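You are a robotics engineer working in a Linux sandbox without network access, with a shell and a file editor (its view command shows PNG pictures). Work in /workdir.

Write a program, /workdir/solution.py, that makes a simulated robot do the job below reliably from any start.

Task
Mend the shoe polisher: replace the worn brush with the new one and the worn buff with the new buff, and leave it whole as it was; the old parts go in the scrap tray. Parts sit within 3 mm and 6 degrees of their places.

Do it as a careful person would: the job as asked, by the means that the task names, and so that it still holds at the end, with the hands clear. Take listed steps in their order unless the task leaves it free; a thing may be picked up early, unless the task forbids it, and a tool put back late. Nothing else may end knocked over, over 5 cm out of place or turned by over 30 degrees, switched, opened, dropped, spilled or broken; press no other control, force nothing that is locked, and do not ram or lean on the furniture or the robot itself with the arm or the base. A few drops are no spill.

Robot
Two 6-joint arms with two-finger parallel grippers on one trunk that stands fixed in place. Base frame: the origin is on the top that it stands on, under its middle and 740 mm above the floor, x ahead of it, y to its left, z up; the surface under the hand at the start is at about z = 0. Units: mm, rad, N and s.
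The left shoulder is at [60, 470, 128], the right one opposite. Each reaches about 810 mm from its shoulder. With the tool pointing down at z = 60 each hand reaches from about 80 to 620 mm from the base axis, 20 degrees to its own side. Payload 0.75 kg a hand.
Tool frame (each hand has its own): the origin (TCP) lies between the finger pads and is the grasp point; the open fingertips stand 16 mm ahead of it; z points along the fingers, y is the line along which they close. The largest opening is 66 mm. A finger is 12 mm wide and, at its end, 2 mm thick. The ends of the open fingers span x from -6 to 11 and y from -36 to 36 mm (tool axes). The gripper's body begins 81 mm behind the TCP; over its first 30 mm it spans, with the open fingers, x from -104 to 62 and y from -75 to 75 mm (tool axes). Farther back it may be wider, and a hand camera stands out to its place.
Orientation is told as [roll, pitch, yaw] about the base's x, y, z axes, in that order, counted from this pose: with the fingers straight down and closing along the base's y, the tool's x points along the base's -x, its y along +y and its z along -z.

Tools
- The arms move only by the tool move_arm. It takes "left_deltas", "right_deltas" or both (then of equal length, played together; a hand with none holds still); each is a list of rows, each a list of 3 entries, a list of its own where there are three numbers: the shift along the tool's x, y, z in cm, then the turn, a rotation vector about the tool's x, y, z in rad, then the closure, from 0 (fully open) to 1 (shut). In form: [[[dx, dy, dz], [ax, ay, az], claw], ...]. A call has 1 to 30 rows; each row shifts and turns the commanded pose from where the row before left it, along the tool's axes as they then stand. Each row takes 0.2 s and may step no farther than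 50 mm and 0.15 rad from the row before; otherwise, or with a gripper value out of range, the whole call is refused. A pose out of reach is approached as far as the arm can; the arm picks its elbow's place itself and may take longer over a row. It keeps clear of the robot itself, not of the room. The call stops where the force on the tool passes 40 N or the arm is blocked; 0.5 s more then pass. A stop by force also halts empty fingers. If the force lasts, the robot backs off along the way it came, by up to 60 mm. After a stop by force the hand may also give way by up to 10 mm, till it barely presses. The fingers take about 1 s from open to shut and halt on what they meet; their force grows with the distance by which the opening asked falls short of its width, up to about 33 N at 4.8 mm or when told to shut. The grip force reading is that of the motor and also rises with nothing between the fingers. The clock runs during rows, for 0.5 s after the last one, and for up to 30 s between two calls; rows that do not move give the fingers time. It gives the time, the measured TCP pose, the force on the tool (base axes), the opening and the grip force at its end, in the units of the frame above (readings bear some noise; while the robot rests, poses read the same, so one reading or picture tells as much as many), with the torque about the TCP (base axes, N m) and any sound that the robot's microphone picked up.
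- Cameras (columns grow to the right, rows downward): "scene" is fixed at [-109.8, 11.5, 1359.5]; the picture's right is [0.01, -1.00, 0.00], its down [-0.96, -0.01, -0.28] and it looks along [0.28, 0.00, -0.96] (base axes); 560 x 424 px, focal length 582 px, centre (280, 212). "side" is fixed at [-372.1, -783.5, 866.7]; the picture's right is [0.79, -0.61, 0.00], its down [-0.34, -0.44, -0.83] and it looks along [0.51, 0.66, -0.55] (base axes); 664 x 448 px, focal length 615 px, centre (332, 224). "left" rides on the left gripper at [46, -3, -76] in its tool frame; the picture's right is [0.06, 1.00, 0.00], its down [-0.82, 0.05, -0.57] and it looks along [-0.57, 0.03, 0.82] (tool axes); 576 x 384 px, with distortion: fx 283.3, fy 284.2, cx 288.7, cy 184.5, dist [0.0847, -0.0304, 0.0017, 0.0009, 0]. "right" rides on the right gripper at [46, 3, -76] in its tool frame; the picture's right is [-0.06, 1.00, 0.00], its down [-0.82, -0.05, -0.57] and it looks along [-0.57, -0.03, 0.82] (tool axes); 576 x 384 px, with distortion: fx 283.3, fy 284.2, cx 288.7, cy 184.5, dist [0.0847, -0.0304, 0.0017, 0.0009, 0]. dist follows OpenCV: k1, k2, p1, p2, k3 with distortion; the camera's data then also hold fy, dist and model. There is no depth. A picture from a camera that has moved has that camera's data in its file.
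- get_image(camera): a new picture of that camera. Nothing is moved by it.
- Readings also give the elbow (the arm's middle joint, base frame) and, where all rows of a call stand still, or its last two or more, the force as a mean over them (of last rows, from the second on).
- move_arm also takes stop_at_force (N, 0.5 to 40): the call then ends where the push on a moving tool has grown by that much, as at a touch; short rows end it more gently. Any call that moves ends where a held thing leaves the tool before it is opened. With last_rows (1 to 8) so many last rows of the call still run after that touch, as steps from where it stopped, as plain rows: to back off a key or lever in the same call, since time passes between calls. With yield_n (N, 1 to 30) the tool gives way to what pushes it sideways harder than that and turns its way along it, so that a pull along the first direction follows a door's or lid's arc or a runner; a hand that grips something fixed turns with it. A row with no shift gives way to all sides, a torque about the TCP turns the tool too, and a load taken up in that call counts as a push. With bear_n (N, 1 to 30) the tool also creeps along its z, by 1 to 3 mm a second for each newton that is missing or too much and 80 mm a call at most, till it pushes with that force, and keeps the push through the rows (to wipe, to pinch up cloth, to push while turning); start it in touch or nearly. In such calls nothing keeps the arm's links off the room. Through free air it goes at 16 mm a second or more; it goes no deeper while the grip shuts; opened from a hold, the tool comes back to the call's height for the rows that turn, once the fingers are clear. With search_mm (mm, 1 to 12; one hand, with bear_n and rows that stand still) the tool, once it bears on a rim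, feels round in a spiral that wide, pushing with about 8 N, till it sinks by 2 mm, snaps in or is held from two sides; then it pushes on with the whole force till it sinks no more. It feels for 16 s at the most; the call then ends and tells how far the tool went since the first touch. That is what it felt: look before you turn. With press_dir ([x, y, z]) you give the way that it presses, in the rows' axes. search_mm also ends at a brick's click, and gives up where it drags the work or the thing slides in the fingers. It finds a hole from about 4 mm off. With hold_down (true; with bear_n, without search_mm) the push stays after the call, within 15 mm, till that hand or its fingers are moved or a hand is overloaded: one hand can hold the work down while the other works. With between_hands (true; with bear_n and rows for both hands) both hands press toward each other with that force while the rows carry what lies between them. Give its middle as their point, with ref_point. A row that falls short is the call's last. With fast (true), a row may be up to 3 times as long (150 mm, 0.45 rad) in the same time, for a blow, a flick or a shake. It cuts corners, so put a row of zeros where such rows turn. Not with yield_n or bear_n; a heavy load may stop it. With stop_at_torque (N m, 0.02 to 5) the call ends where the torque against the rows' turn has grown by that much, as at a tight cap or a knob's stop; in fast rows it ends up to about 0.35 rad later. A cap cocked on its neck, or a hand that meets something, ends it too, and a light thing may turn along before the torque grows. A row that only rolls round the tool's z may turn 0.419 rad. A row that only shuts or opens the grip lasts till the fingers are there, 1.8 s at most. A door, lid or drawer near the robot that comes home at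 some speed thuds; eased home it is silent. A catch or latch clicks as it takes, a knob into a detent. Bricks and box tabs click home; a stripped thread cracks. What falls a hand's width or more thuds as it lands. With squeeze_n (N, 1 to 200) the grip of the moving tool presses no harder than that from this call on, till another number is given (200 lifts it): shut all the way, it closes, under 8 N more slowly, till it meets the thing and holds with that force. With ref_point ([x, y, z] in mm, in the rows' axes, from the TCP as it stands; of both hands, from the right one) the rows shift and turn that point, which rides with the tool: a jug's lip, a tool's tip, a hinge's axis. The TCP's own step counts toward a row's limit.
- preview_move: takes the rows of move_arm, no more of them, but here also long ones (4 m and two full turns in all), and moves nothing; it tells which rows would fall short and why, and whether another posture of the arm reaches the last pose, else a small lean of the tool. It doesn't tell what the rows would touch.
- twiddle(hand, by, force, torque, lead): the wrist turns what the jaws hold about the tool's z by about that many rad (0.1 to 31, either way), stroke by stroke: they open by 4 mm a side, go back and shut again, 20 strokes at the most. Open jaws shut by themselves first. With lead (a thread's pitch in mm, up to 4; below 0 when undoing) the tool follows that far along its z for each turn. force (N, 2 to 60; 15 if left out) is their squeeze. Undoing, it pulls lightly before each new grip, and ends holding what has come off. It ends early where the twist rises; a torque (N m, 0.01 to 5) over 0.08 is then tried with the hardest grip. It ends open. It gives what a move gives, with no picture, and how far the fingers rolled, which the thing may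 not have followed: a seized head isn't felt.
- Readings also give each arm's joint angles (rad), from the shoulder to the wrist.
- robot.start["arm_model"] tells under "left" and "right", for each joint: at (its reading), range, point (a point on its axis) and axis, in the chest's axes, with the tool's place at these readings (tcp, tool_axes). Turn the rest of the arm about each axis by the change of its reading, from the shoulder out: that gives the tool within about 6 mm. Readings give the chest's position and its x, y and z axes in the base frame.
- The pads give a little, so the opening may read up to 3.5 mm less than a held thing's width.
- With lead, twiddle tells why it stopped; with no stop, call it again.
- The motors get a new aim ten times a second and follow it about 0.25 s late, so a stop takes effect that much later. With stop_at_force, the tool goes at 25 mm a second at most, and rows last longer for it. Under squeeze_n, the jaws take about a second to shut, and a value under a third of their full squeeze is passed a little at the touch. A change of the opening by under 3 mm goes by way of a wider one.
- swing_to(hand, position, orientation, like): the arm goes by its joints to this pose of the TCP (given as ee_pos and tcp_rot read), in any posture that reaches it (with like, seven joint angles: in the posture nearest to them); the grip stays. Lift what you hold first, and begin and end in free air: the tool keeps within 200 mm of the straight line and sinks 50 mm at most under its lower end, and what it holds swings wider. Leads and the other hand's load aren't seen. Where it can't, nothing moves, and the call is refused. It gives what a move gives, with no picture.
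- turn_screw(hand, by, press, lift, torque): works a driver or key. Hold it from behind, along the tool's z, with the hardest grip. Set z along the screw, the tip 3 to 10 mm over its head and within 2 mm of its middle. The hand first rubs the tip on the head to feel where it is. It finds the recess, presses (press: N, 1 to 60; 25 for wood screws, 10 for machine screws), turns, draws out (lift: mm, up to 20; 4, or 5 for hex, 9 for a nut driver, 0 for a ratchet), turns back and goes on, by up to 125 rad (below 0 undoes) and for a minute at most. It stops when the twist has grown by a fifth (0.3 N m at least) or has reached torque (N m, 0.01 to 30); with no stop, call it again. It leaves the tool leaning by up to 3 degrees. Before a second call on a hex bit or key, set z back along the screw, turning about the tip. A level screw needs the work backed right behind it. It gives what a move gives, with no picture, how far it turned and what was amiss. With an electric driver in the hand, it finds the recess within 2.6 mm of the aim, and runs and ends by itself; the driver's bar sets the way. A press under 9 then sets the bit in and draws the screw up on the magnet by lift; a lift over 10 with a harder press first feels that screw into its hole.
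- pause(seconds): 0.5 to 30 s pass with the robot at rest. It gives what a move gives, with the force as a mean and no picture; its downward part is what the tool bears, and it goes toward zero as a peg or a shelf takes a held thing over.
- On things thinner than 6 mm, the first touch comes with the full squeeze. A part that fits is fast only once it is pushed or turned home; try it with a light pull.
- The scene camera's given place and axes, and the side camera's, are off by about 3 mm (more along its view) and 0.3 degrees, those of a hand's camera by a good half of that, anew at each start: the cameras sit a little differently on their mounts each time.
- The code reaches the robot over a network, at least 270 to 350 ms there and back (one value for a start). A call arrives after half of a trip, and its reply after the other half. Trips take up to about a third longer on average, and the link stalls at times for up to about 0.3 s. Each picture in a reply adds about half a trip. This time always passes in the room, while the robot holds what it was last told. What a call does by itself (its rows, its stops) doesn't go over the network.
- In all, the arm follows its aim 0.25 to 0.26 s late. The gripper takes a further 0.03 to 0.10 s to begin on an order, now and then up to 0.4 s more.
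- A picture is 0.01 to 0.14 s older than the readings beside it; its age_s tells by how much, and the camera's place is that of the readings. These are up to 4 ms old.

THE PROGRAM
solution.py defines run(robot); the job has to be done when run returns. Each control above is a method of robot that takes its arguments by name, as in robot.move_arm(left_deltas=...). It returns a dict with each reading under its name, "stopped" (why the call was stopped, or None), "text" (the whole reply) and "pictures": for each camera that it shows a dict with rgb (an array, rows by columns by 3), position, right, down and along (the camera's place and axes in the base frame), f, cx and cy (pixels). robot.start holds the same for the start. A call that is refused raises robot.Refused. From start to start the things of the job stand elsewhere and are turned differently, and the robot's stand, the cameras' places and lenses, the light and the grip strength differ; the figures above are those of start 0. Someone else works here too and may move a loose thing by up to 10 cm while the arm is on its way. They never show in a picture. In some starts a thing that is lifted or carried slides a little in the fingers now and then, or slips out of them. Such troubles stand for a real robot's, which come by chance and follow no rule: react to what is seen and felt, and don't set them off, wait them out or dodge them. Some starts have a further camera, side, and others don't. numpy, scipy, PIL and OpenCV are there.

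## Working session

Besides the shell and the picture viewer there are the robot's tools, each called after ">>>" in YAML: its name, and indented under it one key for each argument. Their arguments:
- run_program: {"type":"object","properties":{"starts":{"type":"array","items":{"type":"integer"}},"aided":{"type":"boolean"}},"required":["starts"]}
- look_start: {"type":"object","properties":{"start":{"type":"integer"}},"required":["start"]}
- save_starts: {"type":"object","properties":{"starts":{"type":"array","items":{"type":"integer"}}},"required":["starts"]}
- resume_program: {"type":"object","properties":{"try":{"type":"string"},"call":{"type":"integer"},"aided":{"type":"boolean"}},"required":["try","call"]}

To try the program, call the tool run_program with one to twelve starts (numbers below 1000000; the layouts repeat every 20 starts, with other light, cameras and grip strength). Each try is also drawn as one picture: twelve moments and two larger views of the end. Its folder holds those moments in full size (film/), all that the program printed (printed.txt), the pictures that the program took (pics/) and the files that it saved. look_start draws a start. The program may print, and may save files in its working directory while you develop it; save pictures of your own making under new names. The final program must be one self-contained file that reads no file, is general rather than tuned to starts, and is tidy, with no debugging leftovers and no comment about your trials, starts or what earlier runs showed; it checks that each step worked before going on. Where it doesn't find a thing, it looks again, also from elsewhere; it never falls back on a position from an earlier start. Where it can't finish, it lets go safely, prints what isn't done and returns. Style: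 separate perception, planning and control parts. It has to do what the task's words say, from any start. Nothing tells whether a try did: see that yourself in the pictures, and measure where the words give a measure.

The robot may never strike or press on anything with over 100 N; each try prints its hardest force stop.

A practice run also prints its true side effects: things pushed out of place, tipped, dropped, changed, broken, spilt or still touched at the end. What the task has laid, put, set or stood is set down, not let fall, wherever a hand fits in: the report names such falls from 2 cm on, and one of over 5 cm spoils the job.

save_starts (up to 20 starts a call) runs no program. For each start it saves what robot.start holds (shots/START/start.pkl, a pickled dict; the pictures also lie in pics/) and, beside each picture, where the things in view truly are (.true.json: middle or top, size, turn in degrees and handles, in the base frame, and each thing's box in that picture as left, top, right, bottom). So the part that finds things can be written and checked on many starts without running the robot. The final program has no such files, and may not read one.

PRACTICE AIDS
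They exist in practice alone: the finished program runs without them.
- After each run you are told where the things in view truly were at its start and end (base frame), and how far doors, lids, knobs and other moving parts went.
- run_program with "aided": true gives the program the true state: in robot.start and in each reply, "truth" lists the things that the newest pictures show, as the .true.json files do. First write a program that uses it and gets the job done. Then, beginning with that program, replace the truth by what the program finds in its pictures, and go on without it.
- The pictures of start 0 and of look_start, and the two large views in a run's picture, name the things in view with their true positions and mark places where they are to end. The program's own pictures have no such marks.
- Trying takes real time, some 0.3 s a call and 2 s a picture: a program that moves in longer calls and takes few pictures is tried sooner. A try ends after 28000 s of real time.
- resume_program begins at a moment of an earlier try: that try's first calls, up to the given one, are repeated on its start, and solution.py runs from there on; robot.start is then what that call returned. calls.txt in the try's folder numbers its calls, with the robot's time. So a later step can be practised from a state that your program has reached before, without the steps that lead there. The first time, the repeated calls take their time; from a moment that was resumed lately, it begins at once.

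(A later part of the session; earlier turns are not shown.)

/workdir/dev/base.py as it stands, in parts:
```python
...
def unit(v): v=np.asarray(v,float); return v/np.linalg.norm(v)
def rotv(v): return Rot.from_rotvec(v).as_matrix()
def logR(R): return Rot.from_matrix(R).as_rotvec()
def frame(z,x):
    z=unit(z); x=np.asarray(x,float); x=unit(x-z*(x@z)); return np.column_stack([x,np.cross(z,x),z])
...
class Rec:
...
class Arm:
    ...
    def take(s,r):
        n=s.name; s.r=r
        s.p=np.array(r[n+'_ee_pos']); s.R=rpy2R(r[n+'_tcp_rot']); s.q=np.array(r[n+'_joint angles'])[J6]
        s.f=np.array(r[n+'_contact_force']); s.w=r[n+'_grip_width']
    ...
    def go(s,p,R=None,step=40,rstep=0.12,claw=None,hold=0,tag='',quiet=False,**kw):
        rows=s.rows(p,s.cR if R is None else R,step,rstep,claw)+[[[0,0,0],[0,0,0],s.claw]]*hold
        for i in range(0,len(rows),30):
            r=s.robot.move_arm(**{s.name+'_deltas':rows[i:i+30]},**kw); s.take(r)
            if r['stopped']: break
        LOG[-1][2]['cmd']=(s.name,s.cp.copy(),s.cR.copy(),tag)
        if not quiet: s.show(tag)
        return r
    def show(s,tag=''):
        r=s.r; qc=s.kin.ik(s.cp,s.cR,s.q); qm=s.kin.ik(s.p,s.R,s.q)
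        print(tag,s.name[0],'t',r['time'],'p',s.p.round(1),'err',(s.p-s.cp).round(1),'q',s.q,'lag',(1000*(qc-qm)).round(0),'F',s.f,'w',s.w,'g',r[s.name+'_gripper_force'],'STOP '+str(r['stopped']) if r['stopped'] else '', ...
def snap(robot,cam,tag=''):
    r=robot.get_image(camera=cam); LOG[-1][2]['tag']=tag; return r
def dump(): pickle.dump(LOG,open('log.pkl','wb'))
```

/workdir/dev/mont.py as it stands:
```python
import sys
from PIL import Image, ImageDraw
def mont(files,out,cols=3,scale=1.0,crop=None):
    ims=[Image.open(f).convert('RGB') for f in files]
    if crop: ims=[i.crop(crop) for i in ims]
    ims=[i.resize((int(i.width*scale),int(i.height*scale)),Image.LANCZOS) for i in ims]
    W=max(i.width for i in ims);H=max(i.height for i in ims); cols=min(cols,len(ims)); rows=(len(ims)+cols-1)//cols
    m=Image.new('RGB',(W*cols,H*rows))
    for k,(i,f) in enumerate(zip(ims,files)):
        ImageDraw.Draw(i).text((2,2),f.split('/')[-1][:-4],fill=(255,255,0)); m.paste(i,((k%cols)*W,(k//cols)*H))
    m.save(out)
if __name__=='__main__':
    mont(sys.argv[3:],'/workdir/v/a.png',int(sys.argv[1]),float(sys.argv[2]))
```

>>> run_program:
  starts: [0,3]

```text
start 0: the program ran to its end; ended at 43 s after 31 calls; force stops 0; side effects: none; picture: runs/003_start0/film.png
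truly, at the start (base frame, mm): new brush middle [403.0, 326.0, 63.0], turned 5.0 degrees; shaft spacer middle [235.0, 170.0, 95.0], turned 90.0 degrees; new buff middle [274.0, -289.0, 63.0], turned 31.0 degrees; shaft spacer middle [235.0, -120.0, 95.0], turned -90.0 degrees; end cap middle [235.0, 190.0, 95.0], turned 90.0 degrees; end cap middle [235.0, -140.0, 95.0], turned 90.0 degrees; worn brush middle [235.0, 144.0, 95.0], turned 90.0 degrees; worn buff middle [235.0, -94.0, 95.0], turned -90.0 degrees; scrap tray top [405.0, 25.0, 4.0], turned -90.0 degrees; scrap tray middle [405.0, 25.0, 15.0], turned -90.0 degrees; wheel cradle middle [403.0, 326.0, 13.0], turned -85.0 degrees; wheel cradle middle [274.0, -289.0, 13.0], turned -59.0 degrees; leaflet middle [584.0, 25.0, 133.0], turned -90.0 degrees; shoe nozzle middle [301.0, 535.0, 43.0], turned -90.0 degrees; short air tube middle [410.0, 535.0, 45.0], turned -90.0 degrees
truly, at the end (base frame, mm): new brush middle [403.0, 326.0, 63.0], turned 5.0 degrees; shaft spacer middle [235.0, 170.0, 95.0], turned 90.0 degrees; new buff middle [274.0, -289.0, 63.0], turned 31.0 degrees; shaft spacer middle [235.0, -120.0, 95.0], turned -90.0 degrees; end cap middle [235.0, 190.0, 95.0], turned 90.0 degrees; end cap middle [235.0, -140.0, 95.0], turned 90.0 degrees; worn brush middle [235.0, 144.0, 95.0], turned 90.0 degrees; worn buff middle [235.0, -94.0, 95.0], turned -90.0 degrees; scrap tray top [405.0, 25.0, 4.0], turned -90.0 degrees; wheel cradle middle [274.0, -289.0, 13.0], turned -59.0 degrees; wheel cradle middle [403.0, 326.0, 13.0], turned -85.0 degrees; scrap tray middle [405.0, 25.0, 15.0], turned -90.0 degrees; leaflet middle [584.0, 25.0, 133.0], turned -90.0 degrees; shoe nozzle middle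 [301.0, 535.0, 43.0], turned -90.0 degrees; short air tube middle [410.0, 535.0, 45.0], turned -90.0 degrees
 r t 3.5 p [ 236.2 -199.   260.1] err [1.2 1.  0.1] q [ 0.77 -0.38  1.94  0.39  1.22 -0.87] lag [ 2. -2.  0. -4.  5.  2.] F [2.1 2.4 2.2] w 66.0 g 0.0  
0 [ -4.3   1.3   2.4  10.8  -3.4 -12.4] [ -4.   1.   3.  10.  -5. -11.] [1.4 3.6 1.3]
5 [ -4.1   0.9   6.7  11.    0.3 -11.1] [ -4.   1.   7.  10.   1. -11.] [1.1 1.8 1.7]
10 [ -4.    0.5  14.8  15.    5.8 -10.7] [ -4.   1.  14.  13.   6. -11.] [1.6 1.1 1.4]
15 [ 1.7  0.9 19.2 22.3  8.2 -1.3] [ 1.  1. 19. 22.  9. -2.] [ 0.7 -0.3  1.4]
20 [ 5.9  5.4 21.5 26.4 17.2  4.9] [ 5.  6. 22. 27. 18.  5.] [ 0.7 -0.3  1.4]
25 [ 9.  11.  25.  32.2 25.6  4.6] [ 8. 12. 26. 32. 25.  5.] [0.2 0.2 3.1]
30 [15.1 13.3 35.2 33.6 24.1 13.9] [13. 13. 34. 34. 25. 13.] [ 0.5 -0.3  2.3]
40 [25.1 27.8 38.  42.8 40.1 22.9] [24. 27. 38. 43. 41. 22.] [ 0.3 -0.5  2.4]
41 [25.6 27.7 44.2 44.2 39.2 22.6] [26. 29. 45. 43. 39. 22.] [ 0.8 -0.3  3.2]
42 [26.4 29.1 44.1 47.1 43.4 24.1] [26. 29. 45. 46. 43. 24.] [ 0.1 -0.7  0.8]
43 [30.5 29.  46.2 46.2 39.5 28. ] [29. 29. 45. 46. 41. 27.] [ 0.9 -0.2  2.5]
35 [30.4 29.8 45.2 40.3 39.9 27.6] [29. 29. 47. 41. 39. 27.] [-0.1 -0.3 -0.5]
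30 [30.8 30.2 39.2 36.3 39.2 27.6] [29. 29. 41. 38. 37. 25.] [-1.7 -0.1 -2.1]
25 [24.2 26.  39.7 35.3 28.2 22.4] [24. 26. 41. 36. 27. 22.] [-0.1  0.5 -2.9]
20 [15.1 18.8 38.8 32.  21.3  5.2] [15. 19. 40. 31. 22.  6.] [-0.6  1.  -1.4]
15 [11.8 13.6 31.5 24.9 19.8  6.3] [12. 13. 33. 25. 20.  6.] [-1.   0.4 -1.9]
10 [10.   6.5 29.7 19.7  5.9  3.8] [10.  6. 29. 20.  6.  5.] [ 0.1  1.  -1.3]
5 [-0.2  5.1 22.5 15.2  9.7 -5.7] [-1.  5. 22. 15.  9. -6.] [ 0.5 -0.3 -2.2]
0 [-3.4  1.  17.8 11.9  3.1 -7.8] [-4.  1. 19. 11.  2. -8.] [-0.9 -0.2 -3.1]
-10 [-10.9  -8.2   3.2  -0.9  -4.2 -13.5] [-11.  -7.   3.  -3.  -5. -13.] [-0.5 -0.1 -1.9]
-20 [-21.7 -23.2  -3.2  -9.9 -17.7 -23.6] [-22. -23.  -4. -11. -17. -23.] [-1.3  1.3 -1.7]
-21 [-21.2 -25.3  -3.9 -13.2 -20.2 -23.5] [-22. -25.  -4. -13. -20. -25.] [-0.3  1.7 -1.4]
-22 [-23.  -24.8  -5.4 -12.6 -18.7 -24.9] [-23. -25.  -6. -13. -18. -25.] [-1.3  1.3 -3.2]
-10 [-22.6 -23.2  -5.   -4.3 -10.8 -25.5] [-25. -23.  -6.  -4. -10. -27.] [-0.7 -1.   0.6]
0 [-13.6 -17.    4.9   3.8  -2.3 -17.4] [-15. -16.   5.   4.  -1. -18.] [ 0.9 -0.3  2.4]
10 [ -8.7  -7.7  17.2  19.6   8.  -11.7] [ -9.  -7.  17.  18.   8. -13.] [0.5 0.6 1.5]
20 [ 7.9  7.4 18.7 20.4 20.7  4.8] [ 6.  8. 19. 22. 22.  3.] [ 0.5 -0.7  1.7]
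hold [ 8.   9.  19.6 21.1 22.   3.9]
hold [ 9.1  7.6 22.4 20.4 19.4  6.2]
hold [ 9.1  8.5 23.7 21.6 20.   4.2]

start 3: the program ran to its end; ended at 40 s after 31 calls; force stops 0; side effects: none; picture: runs/003_start3/film.png
truly, at the start (base frame, mm): new brush middle [225.0, 252.0, 63.0], turned 40.0 degrees; shaft spacer middle [235.0, 70.0, 95.0], turned 90.0 degrees; new buff middle [315.0, -390.0, 63.0], turned 37.0 degrees; shaft spacer middle [235.0, -220.0, 95.0], turned -90.0 degrees; end cap middle [235.0, 90.0, 95.0], turned 90.0 degrees; end cap middle [235.0, -240.0, 95.0], turned 90.0 degrees; worn brush middle [235.0, 44.0, 95.0], turned 90.0 degrees; worn buff middle [235.0, -194.0, 95.0], turned -90.0 degrees; scrap tray top [405.0, -75.0, 4.0], turned -90.0 degrees; scrap tray middle [405.0, -75.0, 15.0], turned -90.0 degrees; wheel cradle middle [225.0, 252.0, 13.0], turned -50.0 degrees; wheel cradle middle [315.0, -390.0, 13.0], turned -53.0 degrees; leaflet middle [592.0, -72.0, 133.0], turned -91.0 degrees
truly, at the end (base frame, mm): new brush middle [225.0, 252.0, 63.0], turned 40.0 degrees; shaft spacer middle [235.0, 70.0, 95.0], turned 90.0 degrees; new buff middle [315.0, -390.0, 63.0], turned 37.0 degrees; shaft spacer middle [235.0, -220.0, 95.0], turned -90.0 degrees; end cap middle [235.0, 90.0, 95.0], turned 90.0 degrees; end cap middle [235.0, -240.0, 95.0], turned 90.0 degrees; worn brush middle [235.0, 44.0, 95.0], turned 90.0 degrees; worn buff middle [235.0, -194.0, 95.0], turned -90.0 degrees; scrap tray top [405.0, -75.0, 4.0], turned -90.0 degrees; wheel cradle middle [315.0, -390.0, 13.0], turned -53.0 degrees; scrap tray middle [405.0, -75.0, 15.0], turned -90.0 degrees; wheel cradle middle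 [225.0, 252.0, 13.0], turned -50.0 degrees; leaflet middle [592.0, -72.0, 133.0], turned -91.0 degrees
 r t 3.5 p [ 234.2 -199.   259.9] err [-0.8  1.  -0.1] q [ 0.78 -0.38  1.93  0.38  1.23 -0.86] lag [-9. -1.  2.  9.  1. -6.] F [1.6 3.8 2.2] w 65.9 g 0.1  
0 [ 9.6  0.7 -1.1 -7.9 -2.7  6.6] [ 9.  1. -0. -8. -4.  7.] [1.8 2.4 1.6]
5 [ 8.   1.3  4.1 -0.9  1.8  3.4] [7. 1. 5. 1. 1. 4.] [2.  2.1 1.7]
10 [ 7.2  0.6 10.5  6.4  8.2  4.3] [ 7.  1. 10.  6.  7.  6.] [1.6 0.1 1.5]
15 [ 9.9  5.3 13.7 10.1 13.8 14.1] [ 9.  6. 14. 10. 14. 13.] [ 1.1 -0.2  1.5]
20 [14.6 11.3 17.5 17.  20.5 18.9] [14. 12. 17. 17. 21. 18.] [ 0.8 -0.2  1.7]
25 [22.1 12.6 24.3 17.9 21.2 23.4] [23. 12. 24. 18. 21. 25.] [2.  0.1 2.6]
30 [25.7 18.2 31.8 25.5 24.4 27.7] [27. 17. 33. 25. 24. 28.] [ 1.8 -0.2  1.5]
40 [36.8 29.1 37.9 32.7 36.6 36.7] [39. 29. 38. 31. 35. 40.] [1.5 0.1 0.5]
41 [38.2 29.6 43.7 31.8 35.2 40.8] [39. 29. 43. 32. 35. 40.] [1.3 0.2 2.1]
42 [42.  29.7 45.7 34.1 31.9 42.4] [44. 31. 45. 32. 31. 44.] [1.8 0.5 1.1]
43 [42.9 33.4 45.4 35.7 39.7 44.1] [44. 33. 45. 36. 40. 46.] [-0.9 -0.5  0.8]
35 [43.  36.  44.6 37.7 33.9 36. ] [42. 36. 45. 38. 33. 37.] [-0.3  0.1  0. ]
30 [39.2 33.5 45.1 28.7 24.6 35.1] [39. 34. 45. 29. 24. 35.] [ 0.2  1.1 -1.9]
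25 [30.1 32.7 35.1 27.1 27.2 28.3] [30. 33. 36. 29. 26. 28.] [-0.7  0.5 -2.5]
20 [28.4 24.5 32.2 19.  15.3 25.4] [28. 24. 33. 20. 14. 25.] [-0.2  1.6 -0.9]
15 [23.  22.7 26.  12.9 15.8 17.6] [23. 22. 27. 13. 14. 18.] [-1.   1.2 -2.6]
10 [19.7 16.7 23.9  7.6  8.7 15.5] [20. 17. 24.  8.  7. 14.] [-1.2  0.4 -3. ]
5 [16.1  8.1 20.   1.3  3.6 15.1] [14.  8. 19.  3.  3. 14.] [-1.5 -0.4 -2.3]
0 [ 5.6  1.8 16.2 -0.8 -1.   6.5] [ 6.  3. 17. -1. -2.  7.] [ 0.   0.7 -3.1]
-10 [-3.  -9.1  5.9 -9.5 -9.4 -2.7] [ -3.  -9.   7. -10.  -9.  -1.] [-0.4  0.9 -2. ]
-20 [-16.6 -16.   -4.7 -15.1 -18.5 -20.6] [-15. -14.  -6. -16. -18. -19.] [-0.3  0.1 -3. ]
-21 [-18.1 -15.2  -8.  -16.3 -17.3 -20.6] [-17. -14.  -7. -16. -18. -19.] [-0.8  0.9 -2.2]
-22 [-20.1 -15.6 -10.5 -17.1 -16.7 -21. ] [-19. -16. -11. -16. -18. -21.] [-0.8  0.3 -1.9]
-10 [-10.8 -17.   -9.3 -17.9 -16.3  -8.4] [-10. -16. -11. -16. -16.  -8.] [2.  1.  2.6]
0 [-8.2 -7.  -4.5  1.   0.4 -6.1] [-7. -7. -4. -1.  0. -5.] [0.4 0.  1.4]
10 [ 3.8 -0.2  8.1  4.6  6.6  4.9] [ 4. -0.  8.  4.  7.  6.] [0.1 0.5 1.5]
20 [16.4  9.4 15.5 12.2 19.7 20. ] [16. 10. 15. 13. 21. 20.] [ 0.8 -0.9  1.2]
hold [16.3  9.8 17.3 13.1 21.3 18.9]
hold [16.7 10.7 17.7 12.9 22.8 18.9]
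hold [17.  11.4 17.8 14.4 23.4 18.4]
```

```bash
cd /workdir; cat > dev/quick.py <<'EOF'
import cv2
from scipy.optimize import least_squares
def cam_of(p):
    R=Rot.from_matrix(np.array([p['right'],p['down'],p['along']]).T).as_matrix()
    K=np.array([[p['f'],0,p['cx']],[0,p.get('fy',p['f']),p['cy']],[0,0,1]]); return R,np.array(p['position']),K,np.array(p.get('dist',np.zeros(5)),float)
def proj(p,X):
    R,t,K,d=cam_of(p); Y=(np.atleast_2d(X)-t)@R
    return cv2.projectPoints(Y,np.zeros(3),np.zeros(3),K,d)[0][:,0]
def circ(c,a,r,n=48):
    a=unit(a);u=unit(np.cross(a,[0.3,0.1,1] if abs(a[2])<.9 else [1,0,0]));v=np.cross(a,u);t=np.arange(n)*2*np.pi/n
    return c+r*(np.outer(np.cos(t),u)+np.outer(np.sin(t),v))
def find_cap(p,c0,a):
    rgb=p['rgb'].astype(float); m=((rgb[...,0]>2.2*rgb[...,1])&(rgb[...,0]>30)).astype(np.uint8)
    m=cv2.morphologyEx(m,cv2.MORPH_OPEN,np.ones((3,3)))
    n,lab,st,cen=cv2.connectedComponentsWithStats(m); u=proj(p,c0)[0]
    k=min([i for i in range(1,n) if st[i,4]>300],key=lambda i:np.linalg.norm(cen[i]-u))
    P=np.argwhere(lab==k)[:,::-1]; t=np.arange(32)*2*np.pi/32; D=np.array([np.cos(t),np.sin(t)]); h=(P@D).max(0)+0.3
    a=unit(a)
    def f(c):
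        X=np.vstack([circ(c-12*a,a,14),circ(c+9*a,a,14),circ(c+11.2*a,a,13.2),circ(c+12*a,a,11)]); return (proj(p,X)@D).max(0)-h
    r=least_squares(f,c0,loss='soft_l1'); return r.x,np.abs(r.fun).mean()
def settle(A,p,R=None,n=4,tol=0.6,**kw):
    R=A.cR if R is None else R
    A.go(p+(A.cp-A.p)*0,R,quiet=True,**kw)
    for i in range(n):
        e=p-A.p; er=logR(R@A.R.T)
        if np.linalg.norm(e)<tol and np.linalg.norm(er)<0.012: break
        A.go(A.cp+e,rotv(er)@A.cR,quiet=True)
    A.show('settled %d %s'%(i,(A.p-p).round(1)))
def truth(robot,names,cam='scene'):
    r=snap(robot,cam); print('   truth',[(t['name'],t['centre'],t['yaw'],t['tilt']) for t in r['truth'] if 'centre' in t and t['name'] in names]); return r
EOF
cat > dev/e3.py <<'EOF'
def run(robot):
    robot=Rec(robot)
    A=Arm(robot,'left'); o=np.array([0,1.,0]); c=np.array([235,190,95.])
    Rg=frame([0,-0.5,-0.866],[0,1,0])
    A.go(c+[0,20,160],Rg)
    for d in (40,20,5):
        settle(A,c-Rg[:,2]*d+o*2,Rg,n=2)
        c,e=find_cap(snap(robot,'left')['pictures']['left'],c,o); print('cap',c,e)
    settle(A,c+o*2-Rg[:,2]*4,Rg)
    snap(robot,'left')
    A.go(A.cp,claw=1.0,hold=3); truth(robot,['end cap'],'left')
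    for k in range(8):
        A.go(A.cp+o*5,step=2.5,tag='pull')
        if k%2: truth(robot,['end cap'],'left')
    snap(robot,'side')
    A.go(A.cp+o*20+[0,0,30]); truth(robot,['end cap'],'left')
    dump()
EOF
cat dev/base.py dev/quick.py dev/e3.py > solution.py
```

```text
(no output)
```

>>> run_program:
  starts: [0]
  aided: true

```text
start 0: the program ran to its end; ended at 39 s after 36 calls; force stops 0; side effects: polisher cap left is still touched; picture: runs/004_start0/film.png
truly, at the start (base frame, mm): new brush middle [403.0, 326.0, 63.0], turned 5.0 degrees; shaft spacer middle [235.0, 170.0, 95.0], turned 90.0 degrees; new buff middle [274.0, -289.0, 63.0], turned 31.0 degrees; shaft spacer middle [235.0, -120.0, 95.0], turned -90.0 degrees; end cap middle [235.0, 190.0, 95.0], turned 90.0 degrees; end cap middle [235.0, -140.0, 95.0], turned 90.0 degrees; worn brush middle [235.0, 144.0, 95.0], turned 90.0 degrees; worn buff middle [235.0, -94.0, 95.0], turned -90.0 degrees; scrap tray top [405.0, 25.0, 4.0], turned -90.0 degrees; scrap tray middle [405.0, 25.0, 15.0], turned -90.0 degrees; wheel cradle middle [403.0, 326.0, 13.0], turned -85.0 degrees; wheel cradle middle [274.0, -289.0, 13.0], turned -59.0 degrees; leaflet middle [584.0, 25.0, 133.0], turned -90.0 degrees; shoe nozzle middle [301.0, 535.0, 43.0], turned -90.0 degrees; short air tube middle [410.0, 535.0, 45.0], turned -90.0 degrees
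truly, at the end (base frame, mm): new brush middle [403.0, 326.0, 63.0], turned 5.0 degrees; shaft spacer middle [235.0, 170.0, 95.0], turned 90.0 degrees; new buff middle [274.0, -289.0, 63.0], turned 31.0 degrees; shaft spacer middle [235.0, -120.0, 95.0], turned -90.0 degrees; end cap middle [233.0, 252.0, 118.0], turned -48.0 degrees; end cap middle [235.0, -140.0, 95.0], turned 90.0 degrees; worn brush middle [235.0, 144.0, 95.0], turned 90.0 degrees; worn buff middle [235.0, -94.0, 95.0], turned -90.0 degrees; scrap tray top [405.0, 25.0, 4.0], turned -90.0 degrees; wheel cradle middle [403.0, 326.0, 13.0], turned -85.0 degrees; shoe nozzle middle [301.0, 535.0, 43.0], turned -90.0 degrees; timer knob middle [195.0, 535.0, 9.0], turned -90.0 degrees; scrap tray middle [405.0, 25.0, 15.0], turned -90.0 degrees; short air tube middle [410.0, 535.0, 45.0], turned -90.0 degrees; wheel cradle middle [274.0, -289.0, 13.0], turned -59.0 degrees; shoe nozzle middle [301.0, 615.0, 43.0], turned -90.0 degrees
-1.3  1. ] w 66.0 g 0.1  
cap [237.56 189.72  99.93] 1.0293207352910212
settled 3 [ 0.   0.7 -0.1] l t 21.1 p [237.6 194.4 103.3] err [1.3 0.8 1.9] q [ 0.78 -0.21  2.33  0.56  0.72 -1.17] lag [ 6.  4.  4.  2. -7.  3.] F [ 0.3 -0.8 -0.3] w 66.0 g 0.1  
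 l t 23.9 p [237.3 194.  103.3] err [1.  0.4 1.9] q [ 0.78 -0.21  2.34  0.56  0.71 -1.16] lag [ 4.  5.  2.  1. -3. -1.] F [ 2.9 -1.7  0. ] w 27.1 g 33.2  
   truth [('end cap', [235.0, 190.0, 95.0], -16.0, 90), ('end cap', [235.0, -140.0, 95.0], 90.0, 90)]
pull l t 25.7 p [237.5 194.1 103.3] err [ 1.2 -4.5  1.9] q [ 0.78 -0.21  2.34  0.57  0.71 -1.17] lag [ -7.  -8.  14.  -2.   1. -10.] F [ 4.8 -9.9  0.6] w 27.1 g 32.7  
pull l t 27.1 p [237.4 200.9 103. ] err [ 1.1 -2.7  1.6] q [ 0.76 -0.23  2.35  0.57  0.72 -1.19] lag [-4. -4.  9.  1. -0. -7.] F [ 2.9 -4.1  0. ] w 27.1 g 33.4  ['heard: pop']
   truth [('end cap', [235.0, 197.0, 95.0], -55.0, 90), ('end cap', [235.0, -140.0, 95.0], 90.0, 90)]
pull l t 28.8 p [237.5 206.2 102.4] err [ 1.2 -2.4  1. ] q [ 0.75 -0.24  2.37  0.58  0.73 -1.21] lag [-3. -5.  8. -1.  2. -2.] F [ 2.1 -3.3  0.5] w 27.1 g 32.7  
pull l t 30.2 p [236.6 211.8 101.1] err [ 0.3 -1.8 -0.3] q [ 0.73 -0.25  2.38  0.58  0.74 -1.22] lag [-3. -7.  5. -1.  1.  1.] F [ 2.2 -3.8  0.4] w 27.1 g 32.5  
   truth [('end cap', [234.0, 208.0, 93.0], -59.0, 89), ('end cap', [235.0, -140.0, 95.0], 90.0, 90)]
pull l t 31.9 p [236.1 216.4 101.5] err [-0.2 -2.2  0.1] q [ 0.72 -0.26  2.39  0.58  0.75 -1.24] lag [-6. -5.  5.  0.  1. -5.] F [ 2.1 -3.7  0.2] w 27.1 g 33.4  
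pull l t 33.3 p [236.6 221.9 101.5] err [ 0.3 -1.7  0.1] q [ 0.7  -0.27  2.4   0.59  0.76 -1.26] lag [-3. -6.  6. -0. -1. -2.] F [ 2.  -2.5 -0.3] w 27.1 g 33.1  
   truth [('end cap', [234.0, 219.0, 93.0], -51.0, 89), ('end cap', [235.0, -140.0, 95.0], 90.0, 90)]
pull l t 35.2 p [237.  226.  101.9] err [ 0.7 -2.6  0.5] q [ 0.68 -0.28  2.41  0.59  0.76 -1.27] lag [-4. -7.  8. -3. -0. -1.] F [ 3.1 -3.5 -0.1] w 27.1 g 32.8  
pull l t 36.5 p [236.7 231.5 100.6] err [ 0.4 -2.1 -0.8] q [ 0.67 -0.29  2.42  0.59  0.77 -1.29] lag [-5. -9.  6. -1.  2.  1.] F [ 2.  -2.6  0.2] w 27.1 g 33.7  
   truth [('end cap', [234.0, 228.0, 92.0], -50.0, 89), ('end cap', [235.0, -140.0, 95.0], 90.0, 90)]
 l t 38.7 p [234.6 253.1 125.7] err [-1.7 -0.5 -5.7] q [ 0.59 -0.39  2.4   0.56  0.91 -1.28] lag [ -1. -14.  -9. -11.   7.  16.] F [-0.3  0.1 -2.2] w 27.1 g 33.2  
   truth [('end cap', [233.0, 252.0, 118.0], -48.0, 89), ('end cap', [235.0, -140.0, 95.0], 90.0, 90)]
```

```bash
cd /workdir/runs/004_start0/pics; head -8 ../printed.txt; python3 /workdir/dev/mont.py 3 1 $(ls *_left.png | tail -8) $(ls *_side.png | tail -1)
```

```text
 l t 3.5 p [236.2 210.1 254.5] err [ 1.2  0.1 -0.5] q [ 0.74 -0.4   1.97  0.4   1.23 -0.9 ] lag [ 2. -4.  3.  2. -2.  2.] F [ 1.7 -1.9  1.5] w 66.0 g 0.2  
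settled 1 [-1.2  2.1 -4. ] l t 7.5 p [233.8 214.1 125.6] err [-1.   1.5 -7.9] q [ 0.73 -0.3   2.33  0.52  0.83 -1.13] lag [  6. -17. -11. -12.   5.  21.] F [-0.4 -0.7 -2. ] w 66.0 g 0.0  
cap [236.44 187.84 102.4 ] 0.8877306021199496
settled 1 [ 0.4 -0.7  0.6] l t 11.4 p [236.8 199.1 120.3] err [-0.7  2.7 -1.2] q [ 0.77 -0.26  2.31  0.54  0.78 -1.13] lag [  3.   8. -11.   1.   5.   1.] F [-0.6  3.1 -0.9] w 66.0 g 0.0  
cap [236.37 188.09 100.9 ] 0.9427971088607578
settled 1 [ 0.1 -0.2 -1.2] l t 15.2 p [236.5 192.4 104. ] err [3.7 0.  2.1] q [ 0.79 -0.21  2.33  0.57  0.72 -1.16] lag [11.  1.  3. -8.  2. 18.] F [ 0.7 -1.3  1. ] w 66.0 g 0.1  
cap [237.56 189.72  99.93] 1.0293207352910212
settled 3 [ 0.   0.7 -0.1] l t 21.1 p [237.6 194.4 103.3] err [1.3 0.8 1.9] q [ 0.78 -0.21  2.33  0.56  0.72 -1.17] lag [ 6.  4.  4.  2. -7.  3.] F [ 0.3 -0.8 -0.3] w 66.0 g 0.1  
```

View /workdir/v/a.png

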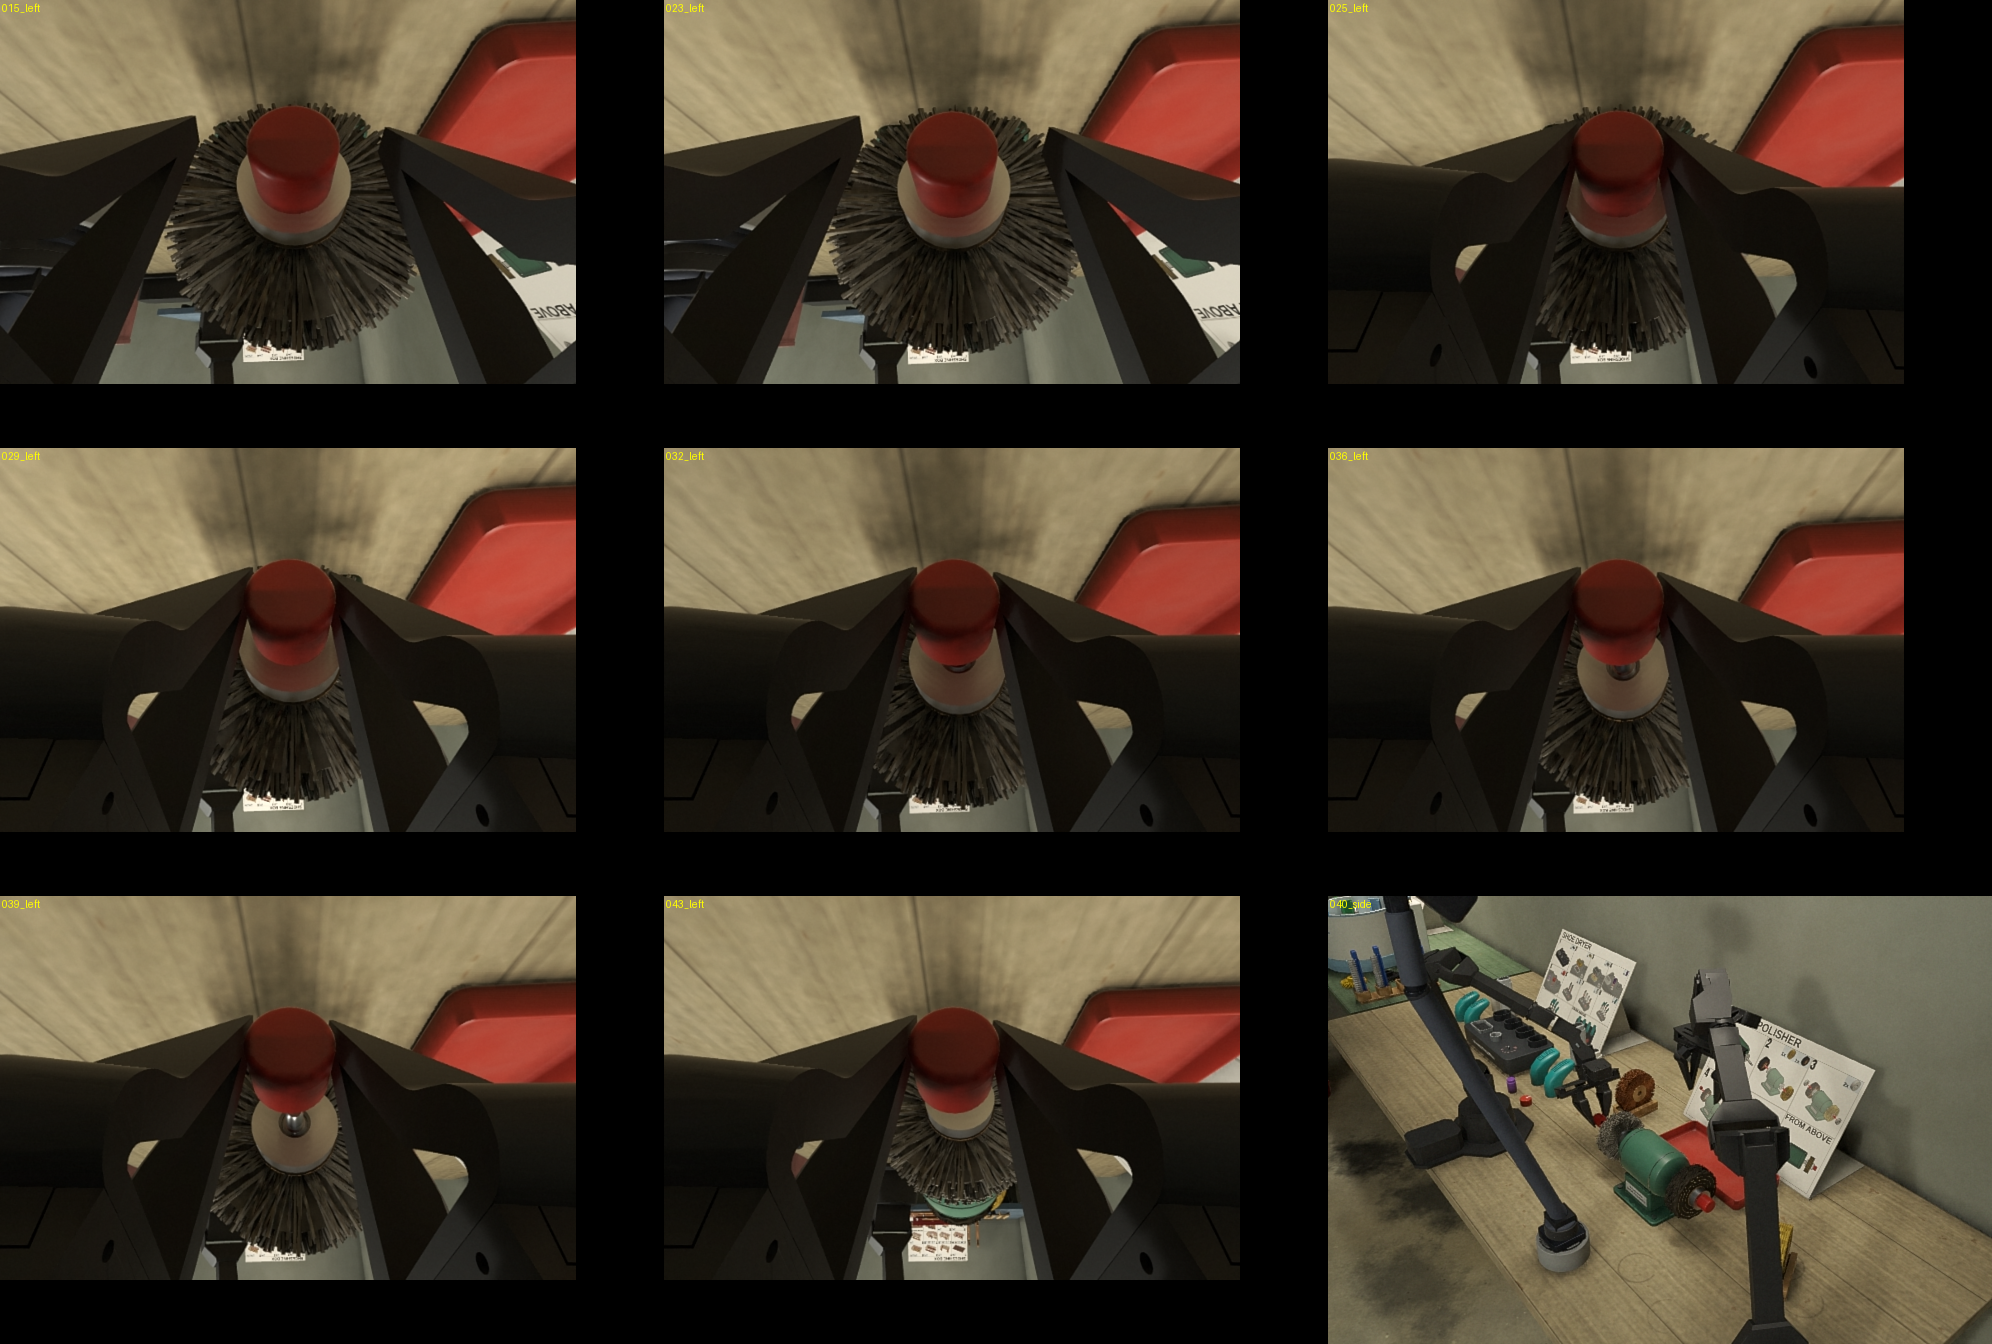

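```bash
cd /workdir; cat >> dev/quick.py <<'EOF'
def sync(A,run,call):
    L=pickle.load(open(f'/workdir/runs/{run}/log.pkl','rb'))
    L=[e for e in L]
    for n,kw,r in L:
        if 'time' in r and r['time']>A.r['time']+0.01: break
        if 'cmd' in r and r['cmd'][0]==A.name: A.cp,A.cR=r['cmd'][1].copy(),r['cmd'][2].copy(); A.claw=kw[A.name+'_deltas'][-1][2]
EOF
cat > dev/e4.py <<'EOF'
def run(robot):
    robot=Rec(robot)
    A=Arm(robot,'left'); o=np.array([0,1.,0]); sync(A,'004_start0',35)
    print(robot.preview_move(left_deltas=[[[0,0,0],[0,0,0],1]])['text'], A.cp)
    Rg=frame([0,-0.5,-0.866],[0,1,0]); home=np.array([237.5,194,103.3])
    for off in ([0,0,0],[1.5,0,0],[0,0,-1.5],[-3,0,0],[0,0,3],[4.5,0,0]):
        print('OFF',off)
        A.go(home+o*35+off,Rg,quiet=True)
        settle(A,home+o*25+off,Rg)
        for k in range(4):
            A.go(A.cp-o*10,step=2.5,tag='push')
        truth(robot,['end cap'],'left')
        A.go(A.cp+o*45,step=5,tag='pull')
    dump()
EOF
cat dev/base.py dev/quick.py dev/e4.py > solution.py; tail -3 runs/004_start0/calls.txt
```

```text
34 37.4 s get_image
35 38.7 s move_arm
36 39.1 s get_image
```

>>> resume_program:
  try: "004_start0"
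  call: 35
  aided: true

```text
start 0: the program ran to its end; ended at 133 s after 68 calls; force stops 0; side effects: polisher cap left is still touched; picture: runs/005_start0/film.png
truly, at the start (base frame, mm): new brush middle [403.0, 326.0, 63.0], turned 5.0 degrees; shaft spacer middle [235.0, 170.0, 95.0], turned 90.0 degrees; new buff middle [274.0, -289.0, 63.0], turned 31.0 degrees; shaft spacer middle [235.0, -120.0, 95.0], turned -90.0 degrees; end cap middle [235.0, 190.0, 95.0], turned 90.0 degrees; end cap middle [235.0, -140.0, 95.0], turned 90.0 degrees; worn brush middle [235.0, 144.0, 95.0], turned 90.0 degrees; worn buff middle [235.0, -94.0, 95.0], turned -90.0 degrees; scrap tray top [405.0, 25.0, 4.0], turned -90.0 degrees; scrap tray middle [405.0, 25.0, 15.0], turned -90.0 degrees; wheel cradle middle [403.0, 326.0, 13.0], turned -85.0 degrees; wheel cradle middle [274.0, -289.0, 13.0], turned -59.0 degrees; leaflet middle [584.0, 25.0, 133.0], turned -90.0 degrees; shoe nozzle middle [301.0, 535.0, 43.0], turned -90.0 degrees; short air tube middle [410.0, 535.0, 45.0], turned -90.0 degrees
truly, at the end (base frame, mm): new brush middle [403.0, 326.0, 63.0], turned 5.0 degrees; shaft spacer middle [235.0, 170.0, 95.0], turned 90.0 degrees; new buff middle [274.0, -289.0, 63.0], turned 31.0 degrees; shaft spacer middle [235.0, -120.0, 95.0], turned -90.0 degrees; end cap middle [244.0, 222.0, 98.0], turned 68.0 degrees; end cap middle [235.0, -140.0, 95.0], turned 90.0 degrees; worn brush middle [235.0, 144.0, 95.0], turned 90.0 degrees; worn buff middle [235.0, -94.0, 95.0], turned -90.0 degrees; scrap tray top [405.0, 25.0, 4.0], turned -90.0 degrees; wheel cradle middle [403.0, 326.0, 13.0], turned -85.0 degrees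; scrap tray middle [405.0, 25.0, 15.0], turned -90.0 degrees; shoe nozzle middle [301.0, 535.0, 43.0], turned -90.0 degrees; timer knob middle [195.0, 535.0, 9.0], turned -90.0 degrees; wheel cradle middle [274.0, -289.0, 13.0], turned -59.0 degrees; short air tube middle [410.0, 535.0, 45.0], turned -90.0 degrees; leaflet middle [584.0, 25.0, 133.0], turned -90.0 degrees
5.0], 90.0, 90)]
pull l t 99.6 p [237.2 218.6 104.7] err [ 0.8 -4.4  3.4] q [ 0.71 -0.27  2.39  0.58  0.76 -1.25] lag [-10.  -6.  18.   7.  -7. -13.] F [ 2.5 -3.4  0.5] w 25.7 g 32.4  ['heard: pop']
OFF [0, 0, 3]
settled 3 [ 1.2  0.7 -0.1] l t 106.1 p [238.7 219.7 106.2] err [-1.4 -0.5  0.7] q [ 0.7  -0.27  2.38  0.58  0.77 -1.23] lag [ -5.   0.   4.   8.  -8. -11.] F [ 0.6  0.8 -1.4] w 25.7 g 33.1  
push l t 107.9 p [240.2 211.1 107.3] err [0.1 0.9 1.8] q [ 0.73 -0.26  2.36  0.57  0.75 -1.2 ] lag [  1.   5.   3.  10.  -8. -13.] F [-1.4  3.2 -1. ] w 25.7 g 33.1  
push l t 109.6 p [240.3 205.3 104.9] err [ 0.2  5.1 -0.6] q [ 0.75 -0.24  2.35  0.56  0.74 -1.17] lag [ 11.   7.  -4.  14. -14.  -7.] F [-3.7  9.9  1.2] w 25.7 g 32.8  
push l t 111.4 p [242.2 204.5 101.3] err [ 2.1 14.3 -4.2] q [ 0.76 -0.22  2.34  0.53  0.74 -1.14] lag [ 32.  11. -15.  32. -27.  -9.] F [-6.  23.4  5.1] w 25.7 g 33.0  
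push l t 113.0 p [243.6 202.1  96.3] err [ 3.5 21.9 -9.2] q [ 0.77 -0.19  2.32  0.51  0.74 -1.11] lag [ 48.   9. -25.  45. -36. -11.] F [-5.1 30.3  4.7] w 25.4 g 33.2  
   truth [('end cap', [243.0, 202.0, 90.0], 60.0, 98), ('end cap', [235.0, -140.0, 95.0], 90.0, 90)]
pull l t 116.2 p [240.9 219.1 108.4] err [ 0.8 -6.1  2.9] q [ 0.7  -0.28  2.38  0.57  0.77 -1.23] lag [-20.  -9.  20.  13.   2. -27.] F [ 2.3 -3.7  0.3] w 25.1 g 33.2  
OFF [4.5, 0, 0]
settled 3 [ 0.9 -0.1  0.4] l t 122.8 p [242.9 218.9 103.7] err [-2.1 -2.8  2.8] q [ 0.69 -0.26  2.38  0.59  0.76 -1.25] lag [-13.   5.   5.   6.  -2. -16.] F [-0.3  1.1 -0.5] w 25.1 g 33.4  
push l t 124.5 p [243.  211.7 102.4] err [-2.   0.   1.5] q [ 0.72 -0.24  2.36  0.58  0.74 -1.22] lag [ -5.   7.   0.   7.  -6. -14.] F [-2.8  2.2 -1.2] w 25.1 g 33.8  
push l t 126.2 p [244.3 203.6 102.7] err [-0.7  1.9  1.8] q [ 0.74 -0.22  2.34  0.57  0.73 -1.19] lag [  2.   8.   1.  11. -12. -14.] F [-1.7  5.6  0. ] w 25.1 g 32.9  
push l t 127.9 p [247.1 202.2  98.2] err [ 2.1 10.5 -2.7] q [ 0.75 -0.19  2.33  0.54  0.73 -1.16] lag [ 22.   7.  -7.  32. -22. -16.] F [-3.6 16.6  1.7] w 25.1 g 32.7  
push l t 129.6 p [249.3 201.2  94.3] err [ 4.3 19.5 -6.6] q [ 0.76 -0.17  2.31  0.52  0.73 -1.13] lag [ 44.  10. -19.  45. -33. -11.] F [-5.9 26.5  1.1] w 25.1 g 33.1  
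   truth [('end cap', [248.0, 202.0, 88.0], 63.0, 99), ('end cap', [235.0, -140.0, 95.0], 90.0, 90)]
pull l t 132.7 p [245.7 220.9 104.2] err [ 0.7 -5.8  3.3] q [ 0.68 -0.26  2.37  0.58  0.77 -1.26] lag [-17.  -8.  20.  11.  -3. -23.] F [ 2.7 -3.6  0.4] w 25.1 g 32.4
```

```bash
cd /workdir; cut -c1-230 runs/005_start0/printed.txt | head -42 | sed 's/q \[[^]]*\]//'
```

```text
every row is in reach [236.32 253.6  131.39]
OFF [0, 0, 0]
settled 1 [-0.3 -0.3 -0.1] l t 42.3 p [237.2 218.7 103.2] err [-2.   0.8 -2.3]  lag [  2.  -1.  -9. -12.   1.  13.] F [-2.9  2.5 -1.3] w 26.7 g 32.7  
push l t 44.0 p [238.2 210.7 104.3] err [-1.   2.8 -1.2]  lag [ 10.   3.  -8. -10.  -6.  11.] F [-1.2  3.2 -0.9] w 26.7 g 33.2  
push l t 45.6 p [237.7 202.3 103.8] err [-1.5  4.4 -1.7]  lag [ 11.   5.  -9.  -4. -12.   9.] F [-2.3  2.5 -1.9] w 26.7 g 32.7  
push l t 47.3 p [237.4 193.8 103.5] err [-1.8  5.9 -2. ]  lag [ 14.   8. -13.  -5. -13.   7.] F [-6.1  9.8  2.4] w 26.7 g 33.8  ['heard: snap']
push l t 49.0 p [237.2 191.9 101.7] err [-2.  14.  -3.8]  lag [ 30.  17. -23.   9. -33.   7.] F [-11.2  22.1   8.2] w 26.1 g 33.2  
   truth [('end cap', [235.0, 190.0, 95.0], 4.0, 90), ('end cap', [235.0, -140.0, 95.0], 90.0, 90)]
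pull l t 52.2 p [240.5 219.6 106.4] err [ 1.3 -3.3  0.9]  lag [-8. -8. 10.  3.  3. -5.] F [ 1.5 -3.5 -0.6] w 26.4 g 33.1  ['heard: pop']
OFF [1.5, 0, 0]
settled 3 [-0.4 -0.1 -0.1] l t 58.9 p [238.6 218.9 103.2] err [ 2.6 -0.9  0.6]  lag [ 4. -7.  9.  0. -3.  0.] F [ 3.7 -1.3 -0.5] w 26.1 g 32.7  
push l t 60.5 p [235.1 212.7 102.9] err [-0.9  2.9  0.3]  lag [ 6.  8. -6.  2. -7.  1.] F [-1.6  2.5 -0.5] w 26.1 g 32.5  
push l t 62.2 p [236.6 204.4 102.2] err [ 0.6  4.6 -0.4]  lag [12.  8. -7.  6. -8. -2.] F [-0.7  4.4 -1.4] w 26.1 g 33.2  
push l t 63.9 p [237.2 195.5 101.9] err [ 1.2  5.7 -0.7]  lag [13.  8. -7. 13. -8. -7.] F [ 0.1  4.3 -3. ] w 26.1 g 33.3  
push l t 65.5 p [237.3 191.9 101.4] err [ 1.3 12.1 -1.2]  lag [ 27.  19. -16.  20. -23.  -0.] F [-5.6 18.1  4.6] w 26.1 g 32.8  ['heard: snap']
   truth [('end cap', [235.0, 190.0, 95.0], 5.0, 90), ('end cap', [235.0, -140.0, 95.0], 90.0, 90)]
pull l t 68.7 p [237.3 222.3 104.2] err [ 1.3 -2.5  1.6]  lag [-5. -6. 12.  6. -4. -7.] F [ 2.3 -3.6  0.1] w 26.1 g 32.5  ['heard: pop']
OFF [0, 0, -1.5]
settled 3 [ 0.7 -0.8 -0.4] l t 75.4 p [238.2 218.2 101.4] err [ 1.6 -1.1  1.5]  lag [ 3. -4.  9.  0. -7. -3.] F [ 2.4 -0.4 -1.4] w 26.1 g 33.4  
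push l t 77.2 p [235.7 211.5 101.6] err [-0.9  2.2  1.7]  lag [  6.   9.  -1.   2. -13.  -1.] F [-2.   3.3 -0.9] w 26.1 g 32.7  
push l t 78.9 p [236.9 204.5 100.8] err [0.3 5.2 0.9]  lag [ 14.  13.  -7.   6. -12.   0.] F [-0.7  3.8  0.6] w 26.1 g 33.3  
push l t 80.5 p [237.4 193.7 101.7] err [0.8 4.4 1.8]  lag [ 13.  11.  -2.   6. -16.  -3.] F [-0.5  4.1 -1.8] w 26.1 g 33.1  
push l t 82.1 p [237.3 191.9 101.2] err [ 0.7 12.6  1.3]  lag [ 30.  25. -13.  19. -35.  -0.] F [-10.7  26.4  12.9] w 26.1 g 33.0  ['heard: snap']
   truth [('end cap', [235.0, 190.0, 95.0], 4.0, 90), ('end cap', [235.0, -140.0, 95.0], 90.0, 90)]
pull l t 85.4 p [236.3 220.5 102.7] err [-0.3 -3.8  2.8]  lag [-11.  -4.  15.   8.  -8. -16.] F [ 2.1 -2.7 -0.6] w 26.1 g 33.1  ['heard: pop']
OFF [-3, 0, 0]
settled 2 [-0.1 -0.5  0. ] l t 89.8 p [234.4 218.5 103.3] err [-2.   0.5  2. ]  lag [  0.   8.   1.   0. -12.  -2.] F [-1.5  1.7 -0.4] w 26.1 g 33.2  
push l t 91.5 p [236.4 209.3 103.9] err [0.  1.3 2.6]  lag [  6.   9.   1.  -1. -10.  -3.] F [-1.3  1.8 -1.3] w 26.1 g 33.8  
push l t 93.1 p [237.3 201.8 101.4] err [0.9 3.8 0.1]  lag [ 11.   6.  -3.   7. -10.  -3.] F [-0.1  4.3 -1.6] w 26.1 g 33.1  
push l t 94.8 p [237.4 193.1 101.5] err [1.  5.1 0.2]  lag [ 13.   9.  -5.   8. -11.  -4.] F [-0.8  5.2 -1.8] w 26.1 g 32.7  
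push l t 96.5 p [236.9 191.8 101. ] err [ 0.5 13.8 -0.3]  lag [ 29.  23. -14.  30. -36. -15.] F [-10.3  28.1  11.1] w 26.1 g 32.3  ['heard: snap']
   truth [('end cap', [235.0, 190.0, 95.0], 5.0, 90), ('end cap', [235.0, -140.0, 95.0], 90.0, 90)]
pull l t 99.6 p [237.2 218.6 104.7] err [ 0.8 -4.4  3.4]  lag [-10.  -6.  18.   7.  -7. -13.] F [ 2.5 -3.4  0.5] w 25.7 g 32.4  ['heard: pop']
OFF [0, 0, 3]
settled 3 [ 1.2  0.7 -0.1] l t 106.1 p [238.7 219.7 106.2] err [-1.4 -0.5  0.7]  lag [ -5.   0.   4.   8.  -8. -11.] F [ 0.6  0.8 -1.4] w 25.7 g 33.1  
push l t 107.9 p [240.2 211.1 107.3] err [0.1 0.9 1.8]  lag [  1.   5.   3.  10.  -8. -13.] F [-1.4  3.2 -1. ] w 25.7 g 33.1  
push l t 109.6 p [240.3 205.3 104.9] err [ 0.2  5.1 -0.6]  lag [ 11.   7.  -4.  14. -14.  -7.] F [-3.7  9.9  1.2] w 25.7 g 32.8  
push l t 111.4 p [242.2 204.5 101.3] err [ 2.1 14.3 -4.2]  lag [ 32.  11. -15.  32. -27.  -9.] F [-6.  23.4  5.1] w 25.7 g 33.0  
push l t 113.0 p [243.6 202.1  96.3] err [ 3.5 21.9 -9.2]  lag [ 48.   9. -25.  45. -36. -11.] F [-5.1 30.3  4.7] w 25.4 g 33.2  
   truth [('end cap', [243.0, 202.0, 90.0], 60.0, 98), ('end cap', [235.0, -140.0, 95.0], 90.0, 90)]
pull l t 116.2 p [240.9 219.1 108.4] err [ 0.8 -6.1  2.9]  lag [-20.  -9.  20.  13.   2. -27.] F [ 2.3 -3.7  0.3] w 25.1 g 33.2  
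OFF [4.5, 0, 0]
```

```bash
cd /workdir; cat > dev/e5.py <<'EOF'
def run(robot):
    robot=Rec(robot)
    A=Arm(robot,'left'); o=np.array([0,1.,0]); sync(A,'004_start0',35)
    Rg=frame([0,-0.5,-0.866],[0,1,0]); home=np.array([237.5,194,103.3])
    for off in ([0,0,4],[5,0,0],[-4,0,-3]):
        print('OFF',off)
        A.go(home+o*35+off,Rg,quiet=True)
        settle(A,home+o*17+off,Rg)
        r=robot.move_arm(left_deltas=[[[0,0,0],[0,0,0],1]]*5,bear_n=12,search_mm=7,press_dir=(Rg.T@-o).tolist()); A.take(r); A.show('search')
        A.cp=A.p.copy(); A.cR=A.R.copy()
        truth(robot,['end cap'],'left')
        A.go(A.cp,tag='still')
        A.go(A.cp+o*35,step=5,tag='pull')
    dump()
EOF
sed -i "s/'q',s.q,//" dev/base.py
cat dev/base.py dev/quick.py dev/e5.py > solution.py
```

```text
(no output)
```

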